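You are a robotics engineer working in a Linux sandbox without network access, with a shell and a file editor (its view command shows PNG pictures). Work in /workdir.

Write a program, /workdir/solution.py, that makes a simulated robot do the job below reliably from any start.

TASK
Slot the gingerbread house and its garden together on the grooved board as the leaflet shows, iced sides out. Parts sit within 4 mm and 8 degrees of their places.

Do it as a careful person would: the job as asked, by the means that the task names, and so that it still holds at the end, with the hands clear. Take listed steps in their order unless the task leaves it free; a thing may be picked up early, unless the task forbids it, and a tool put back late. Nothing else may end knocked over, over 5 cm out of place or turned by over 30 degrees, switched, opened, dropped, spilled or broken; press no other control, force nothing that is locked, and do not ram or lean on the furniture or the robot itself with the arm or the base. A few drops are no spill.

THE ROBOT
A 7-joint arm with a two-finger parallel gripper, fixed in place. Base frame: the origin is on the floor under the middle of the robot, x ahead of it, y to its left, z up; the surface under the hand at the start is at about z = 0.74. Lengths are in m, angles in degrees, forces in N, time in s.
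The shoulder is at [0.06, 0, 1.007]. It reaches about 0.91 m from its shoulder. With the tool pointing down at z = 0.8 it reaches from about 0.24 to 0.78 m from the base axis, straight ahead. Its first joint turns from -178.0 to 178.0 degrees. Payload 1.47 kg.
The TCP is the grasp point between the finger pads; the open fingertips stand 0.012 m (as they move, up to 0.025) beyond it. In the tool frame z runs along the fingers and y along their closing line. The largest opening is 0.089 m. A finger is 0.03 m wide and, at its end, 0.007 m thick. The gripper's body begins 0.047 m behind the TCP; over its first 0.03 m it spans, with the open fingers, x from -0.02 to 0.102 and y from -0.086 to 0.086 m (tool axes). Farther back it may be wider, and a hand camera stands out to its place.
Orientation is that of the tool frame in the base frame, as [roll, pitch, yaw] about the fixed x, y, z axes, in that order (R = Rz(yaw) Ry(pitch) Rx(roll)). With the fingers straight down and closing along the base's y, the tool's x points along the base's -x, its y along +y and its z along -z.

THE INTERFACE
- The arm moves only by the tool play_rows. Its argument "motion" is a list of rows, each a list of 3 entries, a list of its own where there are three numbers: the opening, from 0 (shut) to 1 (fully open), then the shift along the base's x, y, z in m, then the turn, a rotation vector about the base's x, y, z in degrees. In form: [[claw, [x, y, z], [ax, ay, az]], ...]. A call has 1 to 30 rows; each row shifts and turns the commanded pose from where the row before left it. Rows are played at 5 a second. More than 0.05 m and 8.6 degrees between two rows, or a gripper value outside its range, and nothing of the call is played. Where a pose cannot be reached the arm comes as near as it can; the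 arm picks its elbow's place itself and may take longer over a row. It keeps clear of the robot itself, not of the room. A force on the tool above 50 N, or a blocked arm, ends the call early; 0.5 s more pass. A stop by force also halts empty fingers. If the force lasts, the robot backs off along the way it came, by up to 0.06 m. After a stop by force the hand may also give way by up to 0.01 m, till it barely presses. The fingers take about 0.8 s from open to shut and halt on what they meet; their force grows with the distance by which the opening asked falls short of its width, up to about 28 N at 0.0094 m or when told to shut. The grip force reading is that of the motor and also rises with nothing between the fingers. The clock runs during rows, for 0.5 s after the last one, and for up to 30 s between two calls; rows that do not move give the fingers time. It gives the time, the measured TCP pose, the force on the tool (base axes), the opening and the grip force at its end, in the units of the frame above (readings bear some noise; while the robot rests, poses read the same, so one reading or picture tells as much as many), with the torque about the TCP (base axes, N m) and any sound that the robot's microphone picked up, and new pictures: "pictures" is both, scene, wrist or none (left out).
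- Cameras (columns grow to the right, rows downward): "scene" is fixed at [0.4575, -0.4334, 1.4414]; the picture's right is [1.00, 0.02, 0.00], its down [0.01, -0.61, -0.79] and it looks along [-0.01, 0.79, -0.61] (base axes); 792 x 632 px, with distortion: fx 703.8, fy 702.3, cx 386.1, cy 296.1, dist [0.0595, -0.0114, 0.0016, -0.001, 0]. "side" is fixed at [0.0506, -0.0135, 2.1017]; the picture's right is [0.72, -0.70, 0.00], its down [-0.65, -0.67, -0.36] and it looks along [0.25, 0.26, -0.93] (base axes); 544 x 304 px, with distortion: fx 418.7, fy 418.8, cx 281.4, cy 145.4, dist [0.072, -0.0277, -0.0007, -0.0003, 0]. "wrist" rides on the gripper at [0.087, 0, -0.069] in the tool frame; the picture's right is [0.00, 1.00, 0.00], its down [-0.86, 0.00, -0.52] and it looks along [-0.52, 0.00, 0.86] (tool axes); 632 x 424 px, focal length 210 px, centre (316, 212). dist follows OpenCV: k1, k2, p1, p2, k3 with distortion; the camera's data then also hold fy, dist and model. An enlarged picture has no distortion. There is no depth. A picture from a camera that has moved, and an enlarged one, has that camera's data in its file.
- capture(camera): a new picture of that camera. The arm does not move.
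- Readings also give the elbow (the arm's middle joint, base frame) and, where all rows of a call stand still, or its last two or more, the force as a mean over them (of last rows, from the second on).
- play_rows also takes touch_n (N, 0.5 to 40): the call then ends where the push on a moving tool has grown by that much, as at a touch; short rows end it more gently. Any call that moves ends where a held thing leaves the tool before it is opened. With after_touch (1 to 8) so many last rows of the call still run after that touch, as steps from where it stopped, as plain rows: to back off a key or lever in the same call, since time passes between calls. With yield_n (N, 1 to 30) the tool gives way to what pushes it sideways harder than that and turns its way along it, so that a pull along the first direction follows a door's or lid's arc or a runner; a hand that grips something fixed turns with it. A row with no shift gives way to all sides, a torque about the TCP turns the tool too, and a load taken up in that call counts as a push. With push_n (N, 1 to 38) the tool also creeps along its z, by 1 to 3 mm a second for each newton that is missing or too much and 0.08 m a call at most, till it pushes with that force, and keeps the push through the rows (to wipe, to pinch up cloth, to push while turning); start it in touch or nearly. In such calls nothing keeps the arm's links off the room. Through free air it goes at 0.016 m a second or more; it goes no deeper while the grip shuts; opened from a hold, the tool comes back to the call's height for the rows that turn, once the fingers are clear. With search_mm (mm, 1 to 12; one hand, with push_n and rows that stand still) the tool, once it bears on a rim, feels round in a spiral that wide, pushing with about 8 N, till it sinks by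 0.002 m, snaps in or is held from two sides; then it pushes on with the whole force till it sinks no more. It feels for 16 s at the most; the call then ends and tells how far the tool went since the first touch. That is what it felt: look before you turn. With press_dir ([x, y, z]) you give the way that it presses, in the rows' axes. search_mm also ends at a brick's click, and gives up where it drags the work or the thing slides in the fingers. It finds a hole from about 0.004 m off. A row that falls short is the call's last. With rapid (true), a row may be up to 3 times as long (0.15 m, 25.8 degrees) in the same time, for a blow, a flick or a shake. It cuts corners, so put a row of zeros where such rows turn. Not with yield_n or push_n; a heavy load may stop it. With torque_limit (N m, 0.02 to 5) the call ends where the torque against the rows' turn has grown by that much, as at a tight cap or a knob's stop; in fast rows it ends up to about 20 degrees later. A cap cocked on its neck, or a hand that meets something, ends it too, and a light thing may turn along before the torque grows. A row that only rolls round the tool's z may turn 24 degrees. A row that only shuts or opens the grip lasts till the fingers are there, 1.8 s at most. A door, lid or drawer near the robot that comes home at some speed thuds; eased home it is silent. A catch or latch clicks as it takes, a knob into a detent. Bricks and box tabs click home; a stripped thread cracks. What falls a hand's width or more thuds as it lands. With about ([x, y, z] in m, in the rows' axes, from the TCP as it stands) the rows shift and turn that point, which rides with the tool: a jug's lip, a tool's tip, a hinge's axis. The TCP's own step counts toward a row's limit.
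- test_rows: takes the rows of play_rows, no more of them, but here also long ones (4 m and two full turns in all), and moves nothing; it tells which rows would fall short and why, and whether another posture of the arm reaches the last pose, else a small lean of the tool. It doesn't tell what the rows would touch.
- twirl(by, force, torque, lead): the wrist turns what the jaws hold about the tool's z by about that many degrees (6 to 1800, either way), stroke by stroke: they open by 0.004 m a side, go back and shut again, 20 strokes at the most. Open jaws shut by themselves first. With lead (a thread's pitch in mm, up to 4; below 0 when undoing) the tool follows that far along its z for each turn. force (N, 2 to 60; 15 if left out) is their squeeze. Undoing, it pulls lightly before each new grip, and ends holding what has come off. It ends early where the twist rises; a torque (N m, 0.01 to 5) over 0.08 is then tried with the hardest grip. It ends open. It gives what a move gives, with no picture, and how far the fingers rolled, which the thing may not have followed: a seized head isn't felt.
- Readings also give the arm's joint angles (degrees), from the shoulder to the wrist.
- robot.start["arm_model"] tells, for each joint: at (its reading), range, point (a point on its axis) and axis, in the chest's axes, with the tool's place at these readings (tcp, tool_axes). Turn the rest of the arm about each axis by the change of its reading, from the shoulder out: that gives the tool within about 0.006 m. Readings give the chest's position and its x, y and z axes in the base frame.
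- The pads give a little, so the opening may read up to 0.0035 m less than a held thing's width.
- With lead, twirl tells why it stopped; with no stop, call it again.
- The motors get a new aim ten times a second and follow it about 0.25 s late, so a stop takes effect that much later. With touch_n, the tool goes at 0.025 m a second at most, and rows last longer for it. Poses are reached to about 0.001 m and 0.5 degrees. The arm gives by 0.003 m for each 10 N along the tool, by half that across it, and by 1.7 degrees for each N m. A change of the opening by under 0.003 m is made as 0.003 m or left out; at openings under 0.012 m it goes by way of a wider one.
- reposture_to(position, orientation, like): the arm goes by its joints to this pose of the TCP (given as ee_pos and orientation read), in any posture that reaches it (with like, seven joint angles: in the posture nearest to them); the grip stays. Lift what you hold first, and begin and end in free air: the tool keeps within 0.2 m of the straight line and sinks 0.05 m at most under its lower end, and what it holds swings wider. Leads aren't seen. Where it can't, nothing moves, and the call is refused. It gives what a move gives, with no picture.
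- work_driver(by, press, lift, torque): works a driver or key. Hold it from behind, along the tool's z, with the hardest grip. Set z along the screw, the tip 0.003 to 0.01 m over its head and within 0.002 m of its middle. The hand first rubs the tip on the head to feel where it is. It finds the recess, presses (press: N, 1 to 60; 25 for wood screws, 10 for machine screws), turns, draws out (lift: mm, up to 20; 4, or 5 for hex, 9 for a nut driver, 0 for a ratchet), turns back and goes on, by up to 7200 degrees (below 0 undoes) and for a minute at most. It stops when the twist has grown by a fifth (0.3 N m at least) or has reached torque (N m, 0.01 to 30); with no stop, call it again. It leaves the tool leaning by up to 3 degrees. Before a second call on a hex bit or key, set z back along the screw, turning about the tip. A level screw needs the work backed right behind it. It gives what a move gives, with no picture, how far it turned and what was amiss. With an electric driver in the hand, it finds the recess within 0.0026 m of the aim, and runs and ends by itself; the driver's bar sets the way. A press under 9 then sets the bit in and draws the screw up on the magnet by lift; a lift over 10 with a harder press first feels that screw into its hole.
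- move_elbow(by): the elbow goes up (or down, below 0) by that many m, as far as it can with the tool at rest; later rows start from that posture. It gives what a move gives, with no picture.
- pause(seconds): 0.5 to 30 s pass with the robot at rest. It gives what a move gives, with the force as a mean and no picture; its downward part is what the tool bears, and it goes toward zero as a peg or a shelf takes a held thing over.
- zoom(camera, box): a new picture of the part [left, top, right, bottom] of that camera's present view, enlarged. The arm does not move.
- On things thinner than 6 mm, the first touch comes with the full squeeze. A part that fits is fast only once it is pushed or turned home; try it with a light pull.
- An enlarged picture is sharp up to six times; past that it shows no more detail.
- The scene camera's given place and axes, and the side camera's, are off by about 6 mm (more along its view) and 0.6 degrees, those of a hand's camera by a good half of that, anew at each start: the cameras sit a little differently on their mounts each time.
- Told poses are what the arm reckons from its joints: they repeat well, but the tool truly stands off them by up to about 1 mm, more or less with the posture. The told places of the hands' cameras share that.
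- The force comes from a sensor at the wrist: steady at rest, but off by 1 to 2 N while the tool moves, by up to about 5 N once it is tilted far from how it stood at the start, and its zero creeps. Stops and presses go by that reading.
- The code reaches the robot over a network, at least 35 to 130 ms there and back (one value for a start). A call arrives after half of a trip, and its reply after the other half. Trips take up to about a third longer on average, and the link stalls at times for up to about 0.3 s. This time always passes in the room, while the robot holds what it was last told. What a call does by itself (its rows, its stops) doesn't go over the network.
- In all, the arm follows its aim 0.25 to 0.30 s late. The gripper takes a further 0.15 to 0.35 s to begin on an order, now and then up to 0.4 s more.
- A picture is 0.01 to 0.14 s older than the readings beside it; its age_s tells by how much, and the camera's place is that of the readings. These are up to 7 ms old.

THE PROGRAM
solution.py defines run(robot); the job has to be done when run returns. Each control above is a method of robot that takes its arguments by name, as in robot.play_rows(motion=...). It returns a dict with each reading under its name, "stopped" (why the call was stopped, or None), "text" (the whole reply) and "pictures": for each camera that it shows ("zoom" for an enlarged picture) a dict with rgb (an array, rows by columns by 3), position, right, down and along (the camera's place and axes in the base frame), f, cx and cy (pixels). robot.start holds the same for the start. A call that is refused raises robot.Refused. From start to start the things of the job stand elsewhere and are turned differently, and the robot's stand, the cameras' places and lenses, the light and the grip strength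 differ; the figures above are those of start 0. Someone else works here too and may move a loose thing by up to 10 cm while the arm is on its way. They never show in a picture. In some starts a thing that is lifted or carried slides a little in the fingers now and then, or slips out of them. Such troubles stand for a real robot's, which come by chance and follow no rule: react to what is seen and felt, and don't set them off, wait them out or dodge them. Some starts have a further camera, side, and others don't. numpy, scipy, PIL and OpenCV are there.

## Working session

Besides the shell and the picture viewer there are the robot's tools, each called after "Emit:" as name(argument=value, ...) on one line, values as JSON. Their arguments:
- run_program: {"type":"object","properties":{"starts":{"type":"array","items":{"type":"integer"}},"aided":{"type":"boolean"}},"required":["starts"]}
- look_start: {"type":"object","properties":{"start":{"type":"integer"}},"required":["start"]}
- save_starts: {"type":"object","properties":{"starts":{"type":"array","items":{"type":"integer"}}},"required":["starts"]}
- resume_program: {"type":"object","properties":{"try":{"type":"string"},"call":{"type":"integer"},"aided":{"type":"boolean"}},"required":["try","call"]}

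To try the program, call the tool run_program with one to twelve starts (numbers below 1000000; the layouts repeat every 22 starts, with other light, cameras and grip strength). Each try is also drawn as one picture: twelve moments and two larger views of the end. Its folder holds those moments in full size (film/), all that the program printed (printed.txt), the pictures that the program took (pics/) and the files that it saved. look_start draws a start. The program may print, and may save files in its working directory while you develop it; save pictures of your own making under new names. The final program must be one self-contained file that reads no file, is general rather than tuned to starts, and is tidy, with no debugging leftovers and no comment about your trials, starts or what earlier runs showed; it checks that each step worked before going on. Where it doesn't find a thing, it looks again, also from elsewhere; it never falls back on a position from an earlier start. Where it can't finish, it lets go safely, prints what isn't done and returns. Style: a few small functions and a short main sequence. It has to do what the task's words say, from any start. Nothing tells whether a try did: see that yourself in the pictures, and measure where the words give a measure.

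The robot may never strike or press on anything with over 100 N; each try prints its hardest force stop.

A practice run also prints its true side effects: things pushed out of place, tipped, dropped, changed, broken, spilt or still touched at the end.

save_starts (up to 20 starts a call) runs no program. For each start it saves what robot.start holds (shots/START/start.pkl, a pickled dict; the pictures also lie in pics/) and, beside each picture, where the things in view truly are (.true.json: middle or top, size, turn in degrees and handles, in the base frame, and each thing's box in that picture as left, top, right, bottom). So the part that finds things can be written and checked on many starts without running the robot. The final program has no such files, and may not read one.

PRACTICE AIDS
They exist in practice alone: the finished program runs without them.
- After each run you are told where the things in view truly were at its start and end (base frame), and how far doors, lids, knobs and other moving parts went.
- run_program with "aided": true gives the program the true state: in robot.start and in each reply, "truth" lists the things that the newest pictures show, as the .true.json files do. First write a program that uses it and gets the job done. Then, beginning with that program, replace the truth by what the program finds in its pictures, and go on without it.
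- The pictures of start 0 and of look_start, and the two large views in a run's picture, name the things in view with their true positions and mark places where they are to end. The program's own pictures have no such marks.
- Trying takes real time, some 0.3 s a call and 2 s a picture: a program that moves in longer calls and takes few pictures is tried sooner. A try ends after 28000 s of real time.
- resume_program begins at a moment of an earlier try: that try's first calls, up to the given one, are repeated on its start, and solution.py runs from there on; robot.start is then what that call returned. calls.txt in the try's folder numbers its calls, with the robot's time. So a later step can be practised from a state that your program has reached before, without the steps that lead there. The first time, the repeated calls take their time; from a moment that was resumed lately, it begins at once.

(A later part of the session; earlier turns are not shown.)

```bash
cd /workdir; cat src/e_plan.py src/f_job.py
```

```text
# ---------------------------------------------------------------- grips, and where they can lead

Grip = collections.namedtuple('Grip', 'cost tool width opening edgewise')       # tool: its pose in the part's frame
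Spot = collections.namedtuple('Spot', 'parent local depth')                     # depth: how far a part goes in there
GROOVE = 12                             # the depth of a spot between rails
HOOKED = 10                             # and of one in the gables' hooks
STAND = 14                              # a roof's lean when it is stood in the hooks
PINCHES = {                             # across which axis, width and middle there, starts and length of usable edge
    'gable': (0, 75.6, 0, [89.5], 8), 'short tree': (0, 49, 0, [27], 7), 'tall tree': (0, 52, 0, [26], 8),
    'wall': (2, 78, 39, [-60, -35, -10, 20, 45], 20), 'roof': (2, 85, 42.5, [-60, -35, -10, 20, 45], 25),
    'fence': (0, 64, 0, [17], 13), 'dog': (0, 60, 2, [37], 9)}


def roof_pose(side, lean):
    """A roof in the board's frame with its foot in the hooks of one side, leaning inward."""
    up_slope = THICK * math.sin(math.radians(45 - lean)) / math.sqrt(2)
    corner = pose(0, up_slope - HOOK[0], HOOK[1] + up_slope)
    return HOUSE @ pose(rz=90 * side) @ corner @ pose(rx=-lean) @ pose(y=-THICK / 2)


STEPS = (('window gable', HOUSE @ pose(y=42, rz=180), GROOVE),        # part, its place, how deep it goes in
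         ('door gable', HOUSE @ pose(y=-42), GROOVE),
         ('wall', HOUSE @ pose(x=-42, rz=-90), 100),
         ('wall', HOUSE @ pose(x=42, rz=90), 100),
         ('roof', roof_pose(-1, 45), HOOKED),
         ('roof', roof_pose(1, 45), HOOKED),
         ('chimney', HOUSE @ pose(y=25, z=130.3), 10),
         ('short tree', pose(98, 45), GROOVE),
         ('tall tree', pose(98, 45, rz=90), 67),
         ('fence', pose(-105, -80), GROOVE),
         ('fence', pose(15, -80), GROOVE),
         ('dog', pose(100, -50), GROOVE))


def alike(part):
    """The turns that leave a part looking as it did."""
    if part.kind == 'roof':
        return [np.eye(4), pose(z=85, ry=180)]
    return [np.eye(4)] + [pose(rz=180)] * (part.kind not in (*ONE_SIDED, 'dog'))


def lean_of(at):
    return math.degrees(math.asin(np.clip(at[2, 1], -1, 1)))


def tipped(part, at, lean):
    """The pose of a part that stands on an edge when it is tipped, within the play of a groove, to lean so far."""
    axis = np.cross(at[:3, 1], UP) / norm(at[:2, 1])
    foot = min(moved(at, part.cloud * (1, 0, 1)), key=lambda point: point[2])
    leaning = turned(at, (lean - lean_of(at)) * axis, foot + 6.5 * np.cross(axis, at[:3, 1]))
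    return raised(leaning, (abs(lean) - abs(lean_of(at))) / 16)


def face_grips(kind):
    """Grips on a part's faces, from all round its rim."""
    for heading, tilt in itertools.product((0, 90) if kind == 'chimney' else (0,), range(-180, 180, 10)):
        solid = moved(pose(rz=-heading), make_part(kind, np.eye(4)).solids['brown'][0])
        outline = solid[0, :, ::2] if heading == 0 else [(-12, 0), (12, 0), (12, 42), (-12, 42)]
        width = np.ptp(solid[..., 1])
        face = np.insert(inside(outline, 2), 1, 0, 1)
        axes = pose(ry=tilt) @ DOWN
        x, _, z = moved(inv(axes), face).T
        slides = np.arange(0, 45, 2)[:, None] * (axes[2] if abs(tilt) <= 50 else (0, 0, -1, 0))
        for shift in range(-140, 141, 5 if abs(tilt) <= 50 else 10):
            under = np.abs(x - slides[:, :1] - shift) < 16
            for overlap in (18, 20, 23, 26, 30, 36, 43, 50) * under[0].any().item():
                tip = z[under[0]].min() + overlap
                held = under & (z - slides[:, 2:3] < tip)
                reserve = 2 * (held.sum(1) > 30).sum()                 # how far the part may slide and still be held
                if held[0].sum() > 70:
                    lever = (face[held[0]].mean(0) - face.mean(0)) @ pose(ry=round(tilt / 101) * 90)[:3, 0]
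                    cost = (lever / 15) ** 2 + (200 / held[0].sum()) ** 2 + (45 / reserve) ** 2
                    yield Grip(cost, pose(rz=heading) @ axes @ pose(shift, 0, tip - TIP), width, width + 20, False)


def edge_grips(kind):
    """Grips on two edges of a part that lies flat, with the fingertips as deep as its lower face."""
    axis, width, middle, places, length = PINCHES[kind]
    pad = np.array([(x, 0, tip_at(width) - z) for x in range(-15, 16) for z in range(20)])
    for side, pitch, place in itertools.product((1, -1), range(-60, 61, 5), places):
        frame = shifted(np.eye(4), np.eye(3)[axis] * middle)
        frame[:3, 0], frame[:3, 2] = np.eye(3)[2 - axis], (0, side, 0)
        frame[:3, 1] = np.cross(frame[:3, 2], frame[:3, 0])
        x, _, z = moved(pose(ry=pitch), pad).T
        first = x[z > z.max() - THICK].min()
        shallow = z.max() - z[x <= first + length].max()
        tool = frame @ pose(place - first, 0, THICK / 2 - z.max(), ry=pitch)
        yield Grip(40 + axis * (place / 30) ** 2 / 2 + 2 * shallow ** 2, tool, width, min(width + 12, OPEN), True)


@functools.cache
def grips(kind):
    found = [*face_grips(kind), *(edge_grips(kind) if kind in PINCHES else ())]
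    return found + [grip._replace(tool=grip.tool @ pose(rz=180)) for grip in found]


def awkwardness(tools):
    stretch, roll = posture(raised(tools, 12))
    tilt = np.degrees(np.arccos(-tools[..., 2, 2].clip(-1, 1)))
    strains = (tilt / 28, (stretch - 600) / 20, (170 + 2 * tilt - stretch) / 20, (np.abs(roll) - 130) / 15)
    possible = (tilt < 66) & (125 + 1.4 * tilt < stretch) & (stretch < STRETCH) & (np.abs(roll) < 160)
    return np.where(possible, sum(strain.clip(0) ** 2 for strain in strains), np.inf)


def crowding(tools, opening, cloud):
    """The cost of how narrowly the hand passes things at these poses."""
    gap = 10
    for tool in tools:
        gap = min(gap, clearance(tool, opening, cloud))
        if gap < 3:
            return math.inf
    return (10 - gap) ** 2 / 8


def pose_of(spot):
    return spot.local if spot.parent is None else spot.parent.pose @ spot.local


def left_at(part, spot):
    """The pose that a part takes when it is let go at a spot; a tall one tips as far as a rack lets it."""
    at = pose_of(spot)
    if spot.parent is None:
        return flattened(part, at)
    tall = spot.parent.name == 'rack' and moved(at, part.middle)[2] > TABLE_Z + 50
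    return tipped(part, at, np.clip(2.4 * lean_of(at), -12, 12)) if tall else at


def ways_to_take(part, at):
    """Yields grips from above, each with the pose into which the shutting fingers bring the part."""
    standing = abs(lean_of(at)) < 16 and part.kind != 'chimney'
    for frame in [at] + [tipped(part, at, lean) for lean in (-8, 0, 8) if standing and abs(lean - lean_of(at)) > 3]:
        effort = abs(lean_of(frame) - lean_of(at)) / 2
        for grip in grips(part.kind):
            if frame[2, :3] @ grip.tool[:3, 2] < -0.4 and not (grip.edgewise and abs(frame[2, 1]) < 0.75):
                opening = min(OPEN, grip.opening + 2 * norm((frame - at) @ grip.tool[:, 3]))
                yield grip._replace(cost=grip.cost + effort, opening=opening), frame


def moves(table, part, at, spots):
    """Yields the ways to bring a part from a pose to one of the spots, best first: grip, tool pose there, spot."""
    picks = list(ways_to_take(part, at))
    tools = np.array([grip.tool for grip, _ in picks]).reshape(-1, 4, 4)
    starts = np.array([frame for _, frame in picks]).reshape(-1, 4, 4) @ tools
    ends = np.array([pose_of(spot) for spot in spots]).reshape(-1, 1, 4, 4) @ tools
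    costs = [grip.cost for grip, _ in picks] + awkwardness(starts) + awkwardness(ends)
    costs[np.outer([spot.depth > GROOVE for spot in spots], [grip.edgewise for grip, _ in picks]) > 0] = math.inf
    around = functools.cache(lambda j: table.cloud(pose_of(spots[j]), part))
    here = table.cloud(at, part)
    with_part = np.vstack([here, moved(at, part.cloud)])

    @functools.cache
    def at_start(i):
        grip = picks[i][0]
        if any(max(apart(grip.tool, other.tool)) < 9 for other in part.missed):
            return math.inf
        if grip.edgewise:
            return crowding(way_up(raised(starts[i], 5), upward(starts[i])), grip.opening, here)
        cost = crowding(way_up(raised(starts[i], 2), upward(starts[i])), grip.opening, with_part)
        return cost + (cost < math.inf and crowding(way_up(starts[i]), grip.width, here) / 4)

    queue = sorted((costs[j, i], False, j, i) for j, i in np.argwhere(costs < math.inf))
    hopeless = set()
    while queue:
        cost, checked, j, i = heapq.heappop(queue)
        grip = picks[i][0]
        if checked:
            yield grip, starts[i], spots[j]
        elif i not in hopeless:
            end = raised(ends[j, i], 5 * grip.edgewise)
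            cost += crowding([end], grip.width, around(j))
            if cost < math.inf and at_start(i) == math.inf:
                hopeless.add(i)
            elif cost < math.inf:
                cost += at_start(i) + crowding(way_up(end), min(grip.opening, grip.width + 12), around(j))
                if cost < math.inf:
                    heapq.heappush(queue, (cost, True, j, i))


def entries(table, part, place, depth):
    """The spots at which a part may be set down to end at its place."""
    if part.kind == 'roof':
        place = roof_pose(np.sign(place[0, 3] - HOUSE[0, 3]), STAND)
    if part.kind == 'fence':
        place = tipped(part, place, 4)          # away from the eaves
    return [Spot(table.board, place @ turn, depth) for turn in alike(part)]


def stands(table, part, turns):
    """Spots in free grooves, for a part that is turned in its plane by one of these angles."""
    spots = []
    for thing, turn in itertools.product(table.holders(), turns):
        others = cKDTree(table.cloud(thing.pose, part, thing))
        corners = moved(pose(ry=turn), part.solids['brown'][0][0])
        foot = corners[corners[:, 2] < corners[:, 2].min() + 5]
        standing = pose(-foot[:, 0].mean(), 0, -foot[:, 2].min(), ry=turn)
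        for (groove, room), heading, lean in itertools.product(thing.grooves, (0, 180), (-5, 5)):
            spot = Spot(thing, tipped(part, groove @ pose(rz=heading) @ standing, lean), GROOVE)
            if np.ptp(foot[:, 0]) < 2 * room and others.query(moved(pose_of(spot), part.cloud[::3]))[0].min() > 10:
                spots.append(spot)
    return spots


def free_places(table, part):
    """Places on the bare table that have room for a part, the handiest first."""
    size = norm(part.cloud - part.middle, axis=1).max()
    things = cKDTree(table.cloud(table.board.pose, part, radius=900)[:, :2])
    places = level_grid(SHOULDER, 750, 20)[..., :2].reshape(-1, 2).astype(float)
    margins = [cv2.pointPolygonTest(table.corners, place, True) - 15 for place in places]
    spare = np.minimum(things.query(places)[0], margins) - size
    worth = np.where(spare > 0, np.minimum(spare, 60) - np.abs(norm(places - SHOULDER[:2], axis=1) - 530) / 4, -np.inf)
    chosen = []
    while len(chosen) < 10 and worth.max() > -60:
        chosen.append(places[worth.argmax()])
        worth[norm(places - chosen[-1], axis=1) < 70] = -np.inf
    return chosen


def beds(table, part, leans, turn=0):
    """Spots on the bare table, for a part that is turned so in its plane and leans by one of these angles."""
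    spots = []
    for place, lean, heading in itertools.product(free_places(table, part), leans, range(0, 360, 30)):
        lying = pose(rx=lean, rz=heading) @ pose(ry=turn) @ pose(*-part.middle)
        spots.append(Spot(None, shifted(lying, (*place, TABLE_Z - moved(lying, part.cloud)[:, 2].min())), 0))
    return spots


def stages(table, part, place, depth):
    """Yields groups of spots, from the part's place back to those that only bring it a step nearer."""
    yield entries(table, part, place, depth)
    yield beds(table, part, [0]) if part.kind == 'chimney' else stands(table, part, [0] + [180] * (part.kind == 'roof'))
    if part.kind in ('wall', 'roof'):
        yield stands(table, part, (90, -90))
    yield beds(table, part, (90, -90))
    turn = math.degrees(math.atan2(-part.pose[2, 0], part.pose[2, 2]))
    if part.kind == 'chimney':                  # one that lies on its side, or stands on its head, is only carried
        yield beds(table, part, [0], 90 * round(turn / 90))
    else:                                       # one that stands on its side is leant over and let lie down
        yield beds(table, part, (30, -30), turn)


def intruders(part, at, cloud):
    """How many of the points lie well within a part at a pose."""
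    points = moved(inv(at), cloud)
    points = points[(np.abs(points - part.middle) < (80, part.cloud[:, 1].max() - 1, 70)).all(1)]
    outline = np.float32(OUTLINES[part.kind])
    return sum(cv2.pointPolygonTest(outline, point, True) > 2 for point in points[:, ::2].tolist())


def is_free(table, part, way, *left_out):
    """Whether a part can pass through these poses without running into anything."""
    cloud = table.cloud(part.pose, part, *left_out)
    return max(intruders(part, at, cloud) for at in way) <= intruders(part, part.pose, cloud) + 1


def can_lift(table, part):
    return is_free(table, part, line(part.pose, raised(part.pose, 150), 4), *table.holders())


def plan(table, part, place, depth, away_from=None):
    """The best move to the part's place, or else to a spot from which it can be gripped better; None if it has none.

    With away_from, the move only clears the part off the board and away from that point."""
    nearer = []
    for spots in stages(table, part, place, depth):
        if away_from is not None:
            spots = [spot for spot in spots if spot.parent is not table.board
                     and norm(moved(pose_of(spot), part.middle) - away_from) > 130]
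        tried = []
        for grip, start, spot in itertools.islice(moves(table, part, part.pose, spots), 300):
            if sum(spot is other for other in tried) >= (1 if any(nearer) else 6):
                continue
            tried.append(spot)
            onward = (next(moves(table, part, left_at(part, spot), group), None) for group in nearer)
            if (not any(nearer) or any(onward)) and table.arm.can_go(start, pose_of(spot) @ grip.tool):
                return grip, start, spot
        nearer.append(spots)
    return None


def room(table, part, at):
    """The gap, up to 12, that the hand can keep in gripping a part at a pose; less for poor grips or under eaves."""
    cloud, points, choice = table.cloud(at, part), moved(at, part.cloud), grips(part.kind)
    tools = at @ np.array([grip.tool for grip in choice])
    costs = awkwardness(tools) + [grip.cost + 99 * (part.kind in PINCHES and not grip.edgewise) for grip in choice]
    gap = lambda i: min(clearance(raised(tools[i], z), choice[i].opening, cloud, TABLE_Z - 10) for z in (5, 50))
    roofed = cKDTree(cloud[cloud[:, 2] > points[:, 2].max(), :2]).query(points[:, :2])[0].min() < 3
    return max(min(12, gap(i)) - costs[i] / 4 for i in np.argsort(costs)[:48:3]) - 10 * roofed
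< truncated lines 288-298 >
...on = part.pose, pose(rz=heading)[:3, 0]
        if any(direction @ shift > 0.8 * norm(shift) for shift in stuck):
            continue
        for distance in range(20, 250, 20):
            before, at = at, shifted(at, 20 * direction)
            if things.query(moved(at, part.cloud[::3])[:, :2])[0].min() > 5:
                at = flattened(part, at)
            if margin(at) < min(80, margin(before)) or not is_free(table, part, line(before, at, 4)):
                break
            visits = sum(norm(moved(start - at, part.middle)) < 40 for start, _ in part.dragged)
            found.append((distance / 50 + 3 * visits - room(table, part, at), at))
    return [at for _, at in sorted(found, key=lambda option: option[0])]


def plan_drag(table, part):
    """Where shut fingertips can press on a lying part to slide it into the open, and its pose then; or None."""
    if moved(part.pose, part.middle)[2] > TABLE_Z + 50 or abs(lean_of(part.pose)) < 30 and part.kind != 'chimney':
        return None
    over = (2 * part.cloud[:, 1].max() + 9) * UP
    axes = np.array([pose(rz=bearing) @ pose(ry=tilt) @ pose(rz=roll - bearing) @ DOWN @ pose(z=-TIP)
                     for tilt in (0, 20, 40, 55) for bearing in range(0, 360, 30 if tilt else 360)
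                     for roll in range(0, 360, 30)])
    cloud = table.cloud(part.pose, part, radius=500)
    for end in drags(table, part)[:10]:
        first, last = (shifted(axes, moved(at, part.middle) + over) for at in (part.pose, end))
        costs = awkwardness(first) + awkwardness(last)
        for i in np.argsort(costs)[:np.isfinite(costs).sum()]:
            back = -axes[i, :3, 2]
            way = [*way_up(first[i], back), *line(first[i], last[i], 25), *way_up(last[i], back)]
            if all(clearance(tool, 10, cloud) > 5 for tool in way):
                return first[i], end
    return None


# ---------------------------------------------------------------- taking and placing

Job = collections.namedtuple('Job', 'part place depth')
SLIDE = 26                              # how far a part may have slid down between the fingers


def approach(table, job, away_from):
    """Brings the open hand over a part. Gives the grip, the tool's pose for it and the spot that it suits, or None."""
    arm, part = table.arm, job.part
    for _ in range(4):
        arm.untwist()
        move = plan(table, *job, away_from)
        if move is None:
            return None
        grip, start, spot = move
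        seen_at, arm.opening = part.pose, grip.opening
        table.go_to(shifted(start, HOVER * upward(start)))
        if table.track(part) and max(apart(seen_at, part.pose)) < 6:
            return grip, part.pose @ inv(seen_at) @ start, spot
    raise Mishap('it could not be measured')


def take(arm, part, grip, start):
    """Grips the part and lifts it out of its groove."""
    up = upward(start)
    if reach_for(arm, grip, start, up):
        arm.set_jaws(max(0, grip.width - (4 if part.kind == 'chimney' else 9)))    # no harder, since gingerbread dents
        if arm.gripping and arm.width < grip.width + 2:
            slack = inv(arm.hand.pose) @ start
            part.parent, part.local = arm.hand, shifted(inv(grip.tool), slack[:3, 3] * (1, 0, 1))
            part.missed, arm.load = [], True
            return arm.move(shifted(arm.aim, 14 * up), step=4)
        arm.set_jaws(grip.opening)
    part.missed.append(grip)
    arm.glide(shifted(start, HOVER * up))
    raise Mishap('it could not be gripped')


def reach_for(arm, grip, start, up):
    """Brings the open fingers round a part. Tells whether nothing was in their way."""
    if not grip.edgewise:
        return arm.glide(start, step=5, touch_n=4)
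    growth = start[:3, 2] * (tip_at(grip.width) - tip_at(arm.width))            # the fingers lengthen as they shut
    arm.glide(shifted(start, 11 * up + growth), step=5)
    arm.glide(shifted(start, -2.5 * up + growth), step=0.7, touch_n=3, settle=0)
    short = (arm.hand.pose - start)[:3, 3] @ up - growth @ up
    arm.move(shifted(arm.hand.pose, 0.8 * up - growth))
    return short < 3


def carry(table, part, grip, spot):
    """Brings the held part over a spot, no higher than the things on the way ask for, and measures it there."""
    arm = table.arm
    for looks_left in (3, 2, 1, 0):
        seen_at = pose_of(spot)
        above = raised(seen_at @ inv(part.local), spot.depth + 30)
        pivot = moved(part.local, part.middle * grip.edgewise)
        cloud = table.cloud(above, part, radius=900)
        things = cKDTree(cloud)
        for height in np.arange(max(arm.aim[2, 3], above[2, 3]), 1100, 15):
            way = crossing(arm.aim, above, height, pivot)
            points = np.vstack([moved(tool @ part.local, part.cloud[::4]) for tool in way])
            if (points[:, 2].min() > TABLE_Z + 30 and things.query(points, distance_upper_bound=22)[0].min() > 22
                    and all(clearance(tool, arm.width, cloud) > 20 for tool in way)):
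                break
        arm.travel(above, height, pivot)
        if not (spot.parent and looks_left) or table.track(spot.parent) and max(apart(seen_at, pose_of(spot))) < 6:
            return


def seat(arm, part, grip, spot):
    """Lowers the part by touch, trying again a little aside where it catches. Tells whether it went in."""
    home = pose_of(spot)
    goal, pivot = home @ inv(part.local), part.local[:3, 3]
    short = lambda: arm.hand.pose[2, 3] - goal[2, 3]
    asides = [(0, 0), (-2.5, 0), (2.5, 0), (0, 1.5), (0, -1.5), (0, 0)]
    slide, force = SLIDE, 4
    if grip.edgewise:                           # such a hold is less exact, and bears less
        asides[1:1], slide, force = [(0, y) for y in (2, -2, 4, -4)], 6, 2.5
    arm.glide(raised(goal, spot.depth + 25), pivot, step=4, settle=0)
    highest = 0
    for aside in asides:
        target = shifted(goal, home[:3, :2] @ aside * (1, 1, 0))
        arm.move(raised(target, arm.aim[2, 3] - goal[2, 3]), settle=0, touch_n=force)
        arm.glide(raised(target, -3), pivot, step=force / 2, touch_n=force, settle=0)
        if 1.5 < short() < slide and spot.depth >= GROOVE and not grip.edgewise:
            arm.press([arm.aim] * 12, 6, yield_n=1.5)                           # the chamfers guide it in
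        highest = max(highest, short())
        if short() < slide and (short() < max(2.5, highest - 4) or spot.depth != GROOVE):
            break
        arm.move(raised(arm.hand.pose, 2.5), step=3)
    return short() < slide


def lay_roof(arm, roof, home):
    """Lets a roof that stands in the hooks lean on the inner finger, and draws that finger to the ridge."""
    arm.set_jaws(22)
    arm.move(raised(arm.aim, max(0, TIP - 22 - moved(roof.local, roof.cloud)[:, 2].min())), step=4)
    tips = moved(arm.aim, [(x, y, TIP) for x in (-16, 16) for y in (-11, 11)])
    tips = moved(inv(home @ pose(y=THICK / 2, rx=45)), tips)
    inner = tips[tips[:, 1] > tips[:, 1].mean()]
    tip = inner[inner[:, 2].argmin()]
    arm.move(shifted(arm.aim, (home @ pose(rx=45))[:3, 1:3] @ (np.array([55, 60]) - tip[1:])), step=3)


def in_place(table, job):
    part, home = job.part, table.board.pose @ job.place
    return part in table.things and part.parent is not table.arm.hand and any(
        norm(moved(home - part.pose, part.middle)) < 3.5 and apart(home @ turn, part.pose)[1] < 4
        for turn in alike(part))


def nudge(table, job):
    """Pushes a roof that lies too far along the ridge back by its end. False if that is not how the part lies."""
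    arm, part, home = table.arm, job.part, table.board.pose @ job.place
    along = moved(inv(home) @ part.pose, part.middle)[0]
    if part.kind != 'roof' or abs(along) < 2 or not in_place(table, job._replace(place=job.place @ pose(along))):
        return False
    beside = home @ pose(*part.middle, rx=45) @ pose(math.copysign(85, along), 0, TIP - 8)
    goal = min((beside @ pose(rz=roll) @ DOWN for roll in (0, 180)), key=lambda tool: abs(posture(tool)[1]))
    start = shifted(goal, home[:3, 0] * (along + math.copysign(6, along)))
    arm.opening = 0
    table.go_to(raised(start, HOVER))
    if arm.glide(start, step=5, touch_n=3):
        arm.glide(goal, step=1, touch_n=3)
        part.hand_over(table.board, shifted(part.pose, -along * home[:3, 0]))
    arm.through([within_reach(raised(start, z), (0, 0, TIP)) for z in (0, HOVER)])
    if not table.confirm(part):
        recover(table, job)
    return True


def drag(table, job):
    """Slides a part that lies where it cannot be gripped out into the open. False if there is no way to."""
    arm, part = table.arm, job.part
    move = plan_drag(table, part)
    if move is None:
        return False
    start, end = move
    part.dragged.append((part.pose, end))
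    arm.opening = 10
    back = -HOVER * start[:3, 2]
    table.go_to(shifted(start, back))
    if arm.glide(start, step=5, touch_n=3) and not arm.glide(raised(start, -22), step=2, touch_n=3, settle=0):
        shift = moved(end - part.pose, part.middle) * (1, 1, 0)
        arm.press(line(arm.aim, shifted(arm.aim, shift * (1 + 3 / norm(shift))), 3), 4)
        part.hand_over(None, end)
    arm.through([raised(arm.aim, 8), shifted(arm.aim, 8 * UP + back)])
    part.missed = []
    recover(table, job)
    return True


def shift_part(table, job, away_from=None):
    """Moves a part to its place, or a step nearer to that, and looks whether it stays. False if it has no grip."""
    arm, part = table.arm, job.part
    move = approach(table, job, away_from)
    if move is None:
        return False
    grip, start, spot = move
    origin = Spot(part.parent, part.local, max(GROOVE, job.depth * (part.parent is table.board)))
    take(arm, part, grip, start)
    for spot in spot, origin:                   # a part that does not go in is put back
        carry(table, part, grip, spot)
        if seat(arm, part, grip, spot):
            break
    rest, arm.load = left_at(part, spot), False
    part.hand_over(arm.hand, pose_of(spot))
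    if part.kind == 'roof' and spot.depth == HOOKED:
        rest = table.board.pose @ job.place
        lay_roof(arm, part, rest)
    else:
        arm.set_jaws(min(grip.opening, grip.width + 12))
    part.hand_over(spot.parent, rest)
    arm.glide(raised(arm.aim, 55), step=5)
    if spot is origin or not table.confirm(part):
        recover(table, job)
    nudge(table, job)
    return True


def recover(table, job):
    """Finds a part that has gone astray, and the parts that it has knocked on its way."""
    part = job.part
    path = [moved(part.pose, part.middle)]
    views = table.locate(part, table.board.pose @ job.place)
    path.append(moved(part.pose, part.middle))
    near = {other: other.pose for other in table.parts(part)
            if norm((path - other.pose[:3, 3])[:, :2], axis=1).min() < 200}
    table.review(near, views)
    for other, before in near.items():          # of two with one outline, the knocked one stays near where it stood
        if other.kind == part.kind and apart(before, part.pose)[0] < apart(before, other.pose)[0]:
            part.swap(other)


def let_go(table):
    """Sets down by touch, on the bare table, whatever is still held, and lifts the open hand clear."""
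    arm = table.arm
    for part in table.family(arm.hand)[1:]:
        if arm.load:
            arm.load = False
            for place in free_places(table, part)[:1]:
                over = from_polar(*to_polar(pose(*place))[:2], *to_polar(arm.aim)[2:])
                arm.through(arm.route(arm.aim, over, table.top() + 150))
            arm.glide(raised(arm.aim, TABLE_Z - arm.aim[2, 3]), step=5, touch_n=4)
        arm.set_jaws(arm.width + 14)
        part.hand_over(None, part.pose)
    arm.glide(raised(arm.aim, 60))
    arm.opening = 30


def attempt(action, table, job, *details):
    """Does something with a part, and finds the part again if that goes wrong. False if it could not be begun."""
    try:
        return action(table, job, *details)
    except Mishap as mishap:
        print(f'Looking for the {job.part.name}: {mishap}.')
        let_go(table)
        recover(table, job)
        return True


def make_room(table, part, at, jobs):
    """Clears away one of these jobs' parts that is out of its rack and close to a part at a pose, the last first."""
    shadow = cKDTree(moved(at, part.cloud)[:, :2])
    close = [job for job in jobs[::-1] if job.part.parent in (None, table.board)
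             and not (job.part.kind == part.kind == 'roof' and in_place(table, job))
             and shadow.query(moved(job.part.pose, job.part.cloud)[:, :2])[0].min() < 20 and can_lift(table, job.part)]
    return any(attempt(shift_part, table, job, moved(at, part.middle)) for job in close)


def advance(table, earlier, job, later):
    """Makes one move toward getting a part to its place; with none to make, looks at the part again."""
    part, free = job.part, can_lift(table, job.part)
    if not (attempt(nudge, table, job)
            or make_room(table, part, table.board.pose @ job.place, later)
            or free and attempt(shift_part, table, job)
            or make_room(table, part, part.pose, later)
            or attempt(drag, table, job)
            or not free and attempt(shift_part, table, job)
            or make_room(table, part, part.pose, earlier)):
        part.missed = []
        recover(table, job)


def build(table, jobs):
    """Works on the first part that is not at its place, until a last look shows them all there."""
    tries = collections.Counter()
    while True:
        first = next((i for i, job in enumerate(jobs) if not in_place(table, job)), None)
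        if first is None:
            table.review([job.part for job in jobs], table.look_round(table.board.pose[:3, 3], None, 160))
            if all(in_place(table, job) for job in jobs):
                return
            continue
        job = jobs[first]
        tries[first] += 1
        if tries[first] > 16:
            raise Trouble(f'the {job.part.name} would not stay at its place')
        advance(table, jobs[:first], job, jobs[first + 1:])
        if in_place(table, job):
            job.part.hand_over(table.board, table.board.pose @ job.place)


def allot(table):
    """Gives each step its part, the nearer of two that are alike first."""
    spare = sorted(table.things, key=lambda thing: to_polar(thing.pose)[1])
    return [Job(spare.pop([thing.name for thing in spare].index(name)), place, depth) for name, place, depth in STEPS]


def run(robot):
    table, jobs = Table(Arm(robot)), []
    try:
        table.survey()
        jobs = allot(table)
        build(table, jobs)
    except (Trouble, Mishap, robot.Refused) as trouble:
        left = [job.part.name for job in jobs if not in_place(table, job)] if jobs else ['all parts']
        print(f'Stopped: {trouble}. Not in place: {", ".join(left)}.')
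        with contextlib.suppress(robot.Refused):
            let_go(table)
```

```bash
cd /workdir; cat dev.py; cat ov.py; sed -n 283,302p src/e_plan.py; ls runs/ | tail -8; tail -60 runs/051_start35/dev.log | cut -c1-200
```

```text
import sys,time,pickle,glob
exec(''.join(open(f).read() for f in sorted(glob.glob('/workdir/src/*.py'))))
from lib_dev import mosaic,save
def tp(t): return pose(t['centre'][0]*1e3,t['centre'][1]*1e3,0,rz=t['yaw'])
def yaw(P): return math.degrees(math.atan2(P[1,0],P[0,0]))
def err(P,Q,sym=360):
    y=(yaw(P)-yaw(Q)+sym/2)%sym-sym/2
    return '%5.1f %5.1f'%(norm(P[:2,3]-Q[:2,3]),y)
class Fake:
    def __init__(s,start): s.start=start
def survey_data(s):
    d=pickle.load(open(f'/workdir/runs/008_start{s}/log.pkl','rb'))
    arm=Arm(Fake(d['start'])); V={}
    V['start']=[arm.view(c,d['start']['pictures'][c]) for c in arm.cameras]
    tr={}
    for e in d['log']:
        arm.hand.local=e['tool']; arm.width=e['width']
        V.setdefault(e['tag'],[]).append(arm.view(e['cam'],e['pic']))
        for t in e['truth'] or []: tr[(t['name'],tuple(t['centre']))]=t
    return arm,V,list(tr.values())
def overlay(view,things,scale=1):
    im=cv2.resize(view.rgb.clip(0,255).astype(np.uint8),None,fx=scale,fy=scale,interpolation=cv2.INTER_CUBIC)
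    im[cv2.resize(view.covered(),None,fx=scale,fy=scale,interpolation=cv2.INTER_NEAREST)>0,2]=160
    for thing,colour,points,pixels,normals in outlines(view,things):
        for p in pixels: cv2.circle(im,tuple(np.round(((p+0.5)*scale-0.5)*16).astype(int)),12,(255,255,0) if colour=='brown' else (255,0,255),-1,cv2.LINE_AA,4)
    return im
class Run:
        s.path=path if path.startswith('/') else '/workdir/runs/'+path
        d=pickle.load(open(s.path+'/looks.pkl','rb')); s.looks=d['looks']; s.calls=d['calls']; s.start=d['start']
        import lib_dev
        s.start['pictures']={c:lib_dev.pic(f'{s.path}/pics/000_{c}.png') for c in ('wrist','scene')}
    def index(s,n): return [i for i,l in enumerate(s.looks) if l['n']==n][0]
    def table(s,n):
        L=s.looks[s.index(n)]; arm=Arm(Fake(s.start)); t=Table(arm)
        arm.hand.local=arm.aim=L['hand']; arm.width=L['width']
        for k,v in L['cams'].items(): arm.cameras[k].local=v
        racks=list(RACKS)
        for name,par,local in L['things']:
            x=t.board if name=='board' else make_rack(*racks.pop(0))[0] if name=='rack' else make_leaflet() if name=='leaflet' else make_part(name,local)
            x.local=local; t.things.append(x)
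        al=t.things+[arm.hand]
        for x,(name,par,local) in zip(t.things,L['things']): x.parent=None if par is None else al[par]
        for x,k in zip(t.things,L.get('slack',[])): x.slack=k
        if 'room' in L: t.corners,t.walls=L['room']
        return t,(t.things[L['part']] if L['part'] is not None else None)
    def view(s,t,n):
        L=s.looks[s.index(n)]; p=dict(L['meta']); f=sorted(glob.glob(f'{s.path}/pics/*.png'),key=lambda f:int(f.split('/')[-1].split('_')[0]))[-len(s.looks):][s.index(n)]
        p['rgb']=cv2.imread(f)[:,:,::-1].copy(); t.arm.hand.local=L['hand']; t.arm.width=L['width']
        return t.arm.view(L['cam'],p)
    def list(s):
        return [(l['n'],l['cam'][0],l['stage'],l['things'][l['part']][0] if l['part'] is not None else None) for l in s.looks]
def mid(part):
    c=np.vstack([s.reshape(-1,3) for g in part.solids.values() for s in g]); return (c.min(0)+c.max(0))/2
def true_err(part,truth):
    P=part.pose; m=moved(P,mid(part)); c=[t for t in truth or [] if t['name'].endswith(part.name)]
    if not c: return np.full(3,np.nan)
    t=min(c,key=lambda t:norm(np.array(t['centre'])*1e3-m))
    return P[:3,:3].T@(np.array(t['centre'])*1e3-m)
def six(P): return np.round(np.r_[P[:3,3],turn_between(np.eye(4),P)],1)
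np.set_printoptions(suppress=True,linewidth=200)
def misses(view,things,part,scale=1):
    im=cv2.resize(view.rgb.clip(0,255).astype(np.uint8),None,fx=scale,fy=scale,interpolation=cv2.INTER_CUBIC); a=b=0
    tol=max(1.5,view.focal[0]/norm((part.pose-view.pose)[:3,3]))
    for thing,colour,points,pixels,normals in outlines(view,things):
        if thing is part:
            sh,seen=find_edges(view,colour,pixels,normals,3)
            for p,s,k in zip(pixels,sh,seen): cv2.circle(im,tuple(np.round(((p+0.5)*scale-0.5)*16).astype(int)),20,(0,255,0) if k and abs(s)<tol else (255,255,0) if k else (255,0,255),-1,cv2.LINE_AA,4); a+=k and abs(s)<tol; b+=1
    cv2.putText(im,'%d/%d'%(a,b),(5,25),0,0.8,(255,255,255),2)
    return im
from dev import *
r=Run(sys.argv[1]); ns=list(map(int,sys.argv[2:])); ims=[]
for n in ns:
    t,part=r.table(n); ims.append(overlay(r.view(t,n),t.things))
mosaic(ims,2,'v')
    tools = at @ np.array([grip.tool for grip in choice])
    costs = awkwardness(tools) + [grip.cost + 99 * (part.kind in PINCHES and not grip.edgewise) for grip in choice]
    gap = lambda i: min(clearance(raised(tools[i], z), choice[i].opening, cloud, TABLE_Z - 10) for z in (5, 50))
    roofed = cKDTree(cloud[cloud[:, 2] > points[:, 2].max(), :2]).query(points[:, :2])[0].min() < 3
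    return max(min(12, gap(i)) - costs[i] / 4 for i in np.argsort(costs)[:48:3]) - 10 * roofed


def drags(table, part):
    """The poses to which a lying part can be slid in a straight line, those with the most room first."""
    things = cKDTree(table.cloud(part.pose, part, radius=500)[:, :2])
    margin = lambda at: cv2.pointPolygonTest(table.corners, moved(at, part.middle)[:2].tolist(), True)
    stuck = [(end - start)[:3, 3] for start, end in part.dragged
             if norm(moved(start - part.pose, part.middle)) < 10]
    found = []
    for heading in range(0, 360, 10):
        at, direction = part.pose, pose(rz=heading)[:3, 0]
        if any(direction @ shift > 0.8 * norm(shift) for shift in stuck):
            continue
        for distance in range(20, 250, 20):
            before, at = at, shifted(at, 20 * direction)
050_start15
050_start16
051_start33
051_start34
051_start35
051_start36
051_start37
051_start38
  drag tilt 0 [-26 31 0]
  identify n=455 tall tree True 0.84 [645 93 763] [615 132 763] normal [-0.24 -0.30 0.92] true-est [0.2 -1.0 -1.2] yaw -180 tilt 96
  review n=455 3
  no plan
  drag tilt 0 [15 -13 0]
  identify n=476 tall tree True 0.83 [646 92 764] [615 130 762] normal [-0.24 -0.29 0.93] true-est [-0.2 -0.9 -1.3] yaw 180 tilt 95
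  review n=476 2
  no plan
  no drag
  identify n=492 tall tree True 0.82 [647 92 762] [615 130 763] normal [0.23 0.29 -0.93] true-est [0.5 1.4 -1.2] yaw -0 tilt 95
  review n=492 2
  no plan
  no drag
  identify n=508 tall tree True 0.83 [647 92 763] [615 131 762] normal [-0.24 -0.29 0.93] true-est [-0.3 -0.8 -1.0] yaw 180 tilt 95
  review n=508 2
  no plan
  no drag
  identify n=524 tall tree True 0.81 [646 92 763] [615 130 762] normal [0.23 0.27 -0.93] true-est [0.3 1.3 -1.3] yaw -0 tilt 95
  review n=524 2
  no plan
  no drag
  identify n=540 tall tree True 0.82 [647 92 762] [615 131 762] normal [0.21 0.26 -0.94] true-est [0.4 1.2 -1.0] yaw -1 tilt 95
  review n=540 2
  plan E44 > None 45 depth 0
  measure n=543 tall tree 0.84 true-est [0.8 1.3 -1.2] yaw -1 tilt 95
  reach n=546 False [3.0 -1.1 -3.6]
  identify n=564 tall tree True 0.82 [646 92 763] [615 130 763] normal [0.24 0.28 -0.93] true-est [0.6 1.4 -1.2] yaw -0 tilt 95
  review n=564 2
  no plan
  no drag
  identify n=580 tall tree True 0.81 [647 92 763] [615 131 762] normal [0.24 0.29 -0.93] true-est [0.5 0.9 -1.2] yaw -0 tilt 95
  review n=580 2
  no plan
  no drag
  identify n=596 tall tree True 0.83 [647 92 763] [615 130 763] normal [0.23 0.28 -0.93] true-est [0.3 1.1 -1.2] yaw -0 tilt 95
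  review n=596 2
  no plan
  no drag
  identify n=612 tall tree True 0.82 [647 92 761] [615 131 763] normal [0.22 0.25 -0.94] true-est [0.5 1.8 -1.1] yaw -1 tilt 95
  review n=612 2
  no plan
  no drag
  identify n=628 tall tree True 0.81 [647 92 762] [615 131 763] normal [-0.24 -0.29 0.93] true-est [-0.4 -1.1 -1.2] yaw 180 tilt 95
  review n=628 2
  no plan
  no drag
  identify n=644 tall tree True 0.82 [646 92 762] [615 131 762] normal [0.23 0.27 -0.94] true-est [0.5 1.3 -1.2] yaw -0 tilt 95
  review n=644 2
  no plan
  no drag
  identify n=660 tall tree True 0.80 [646 92 762] [615 131 763] normal [0.21 0.26 -0.94] true-est [0.6 1.3 -1.1] yaw -1 tilt 95
  review n=660 2
  no plan
  no drag
  identify n=676 tall tree True 0.81 [646 92 762] [615 131 763] normal [0.24 0.28 -0.93] true-est [0.5 1.7 -1.1] yaw -0 tilt 95
  review n=676 2
  no plan
  no drag
  identify n=692 tall tree True 0.80 [646 92 763] [615 131 763] normal [0.23 0.28 -0.93] true-est [0.4 1.2 -1.2] yaw -0 tilt 95
  review n=692 2
```

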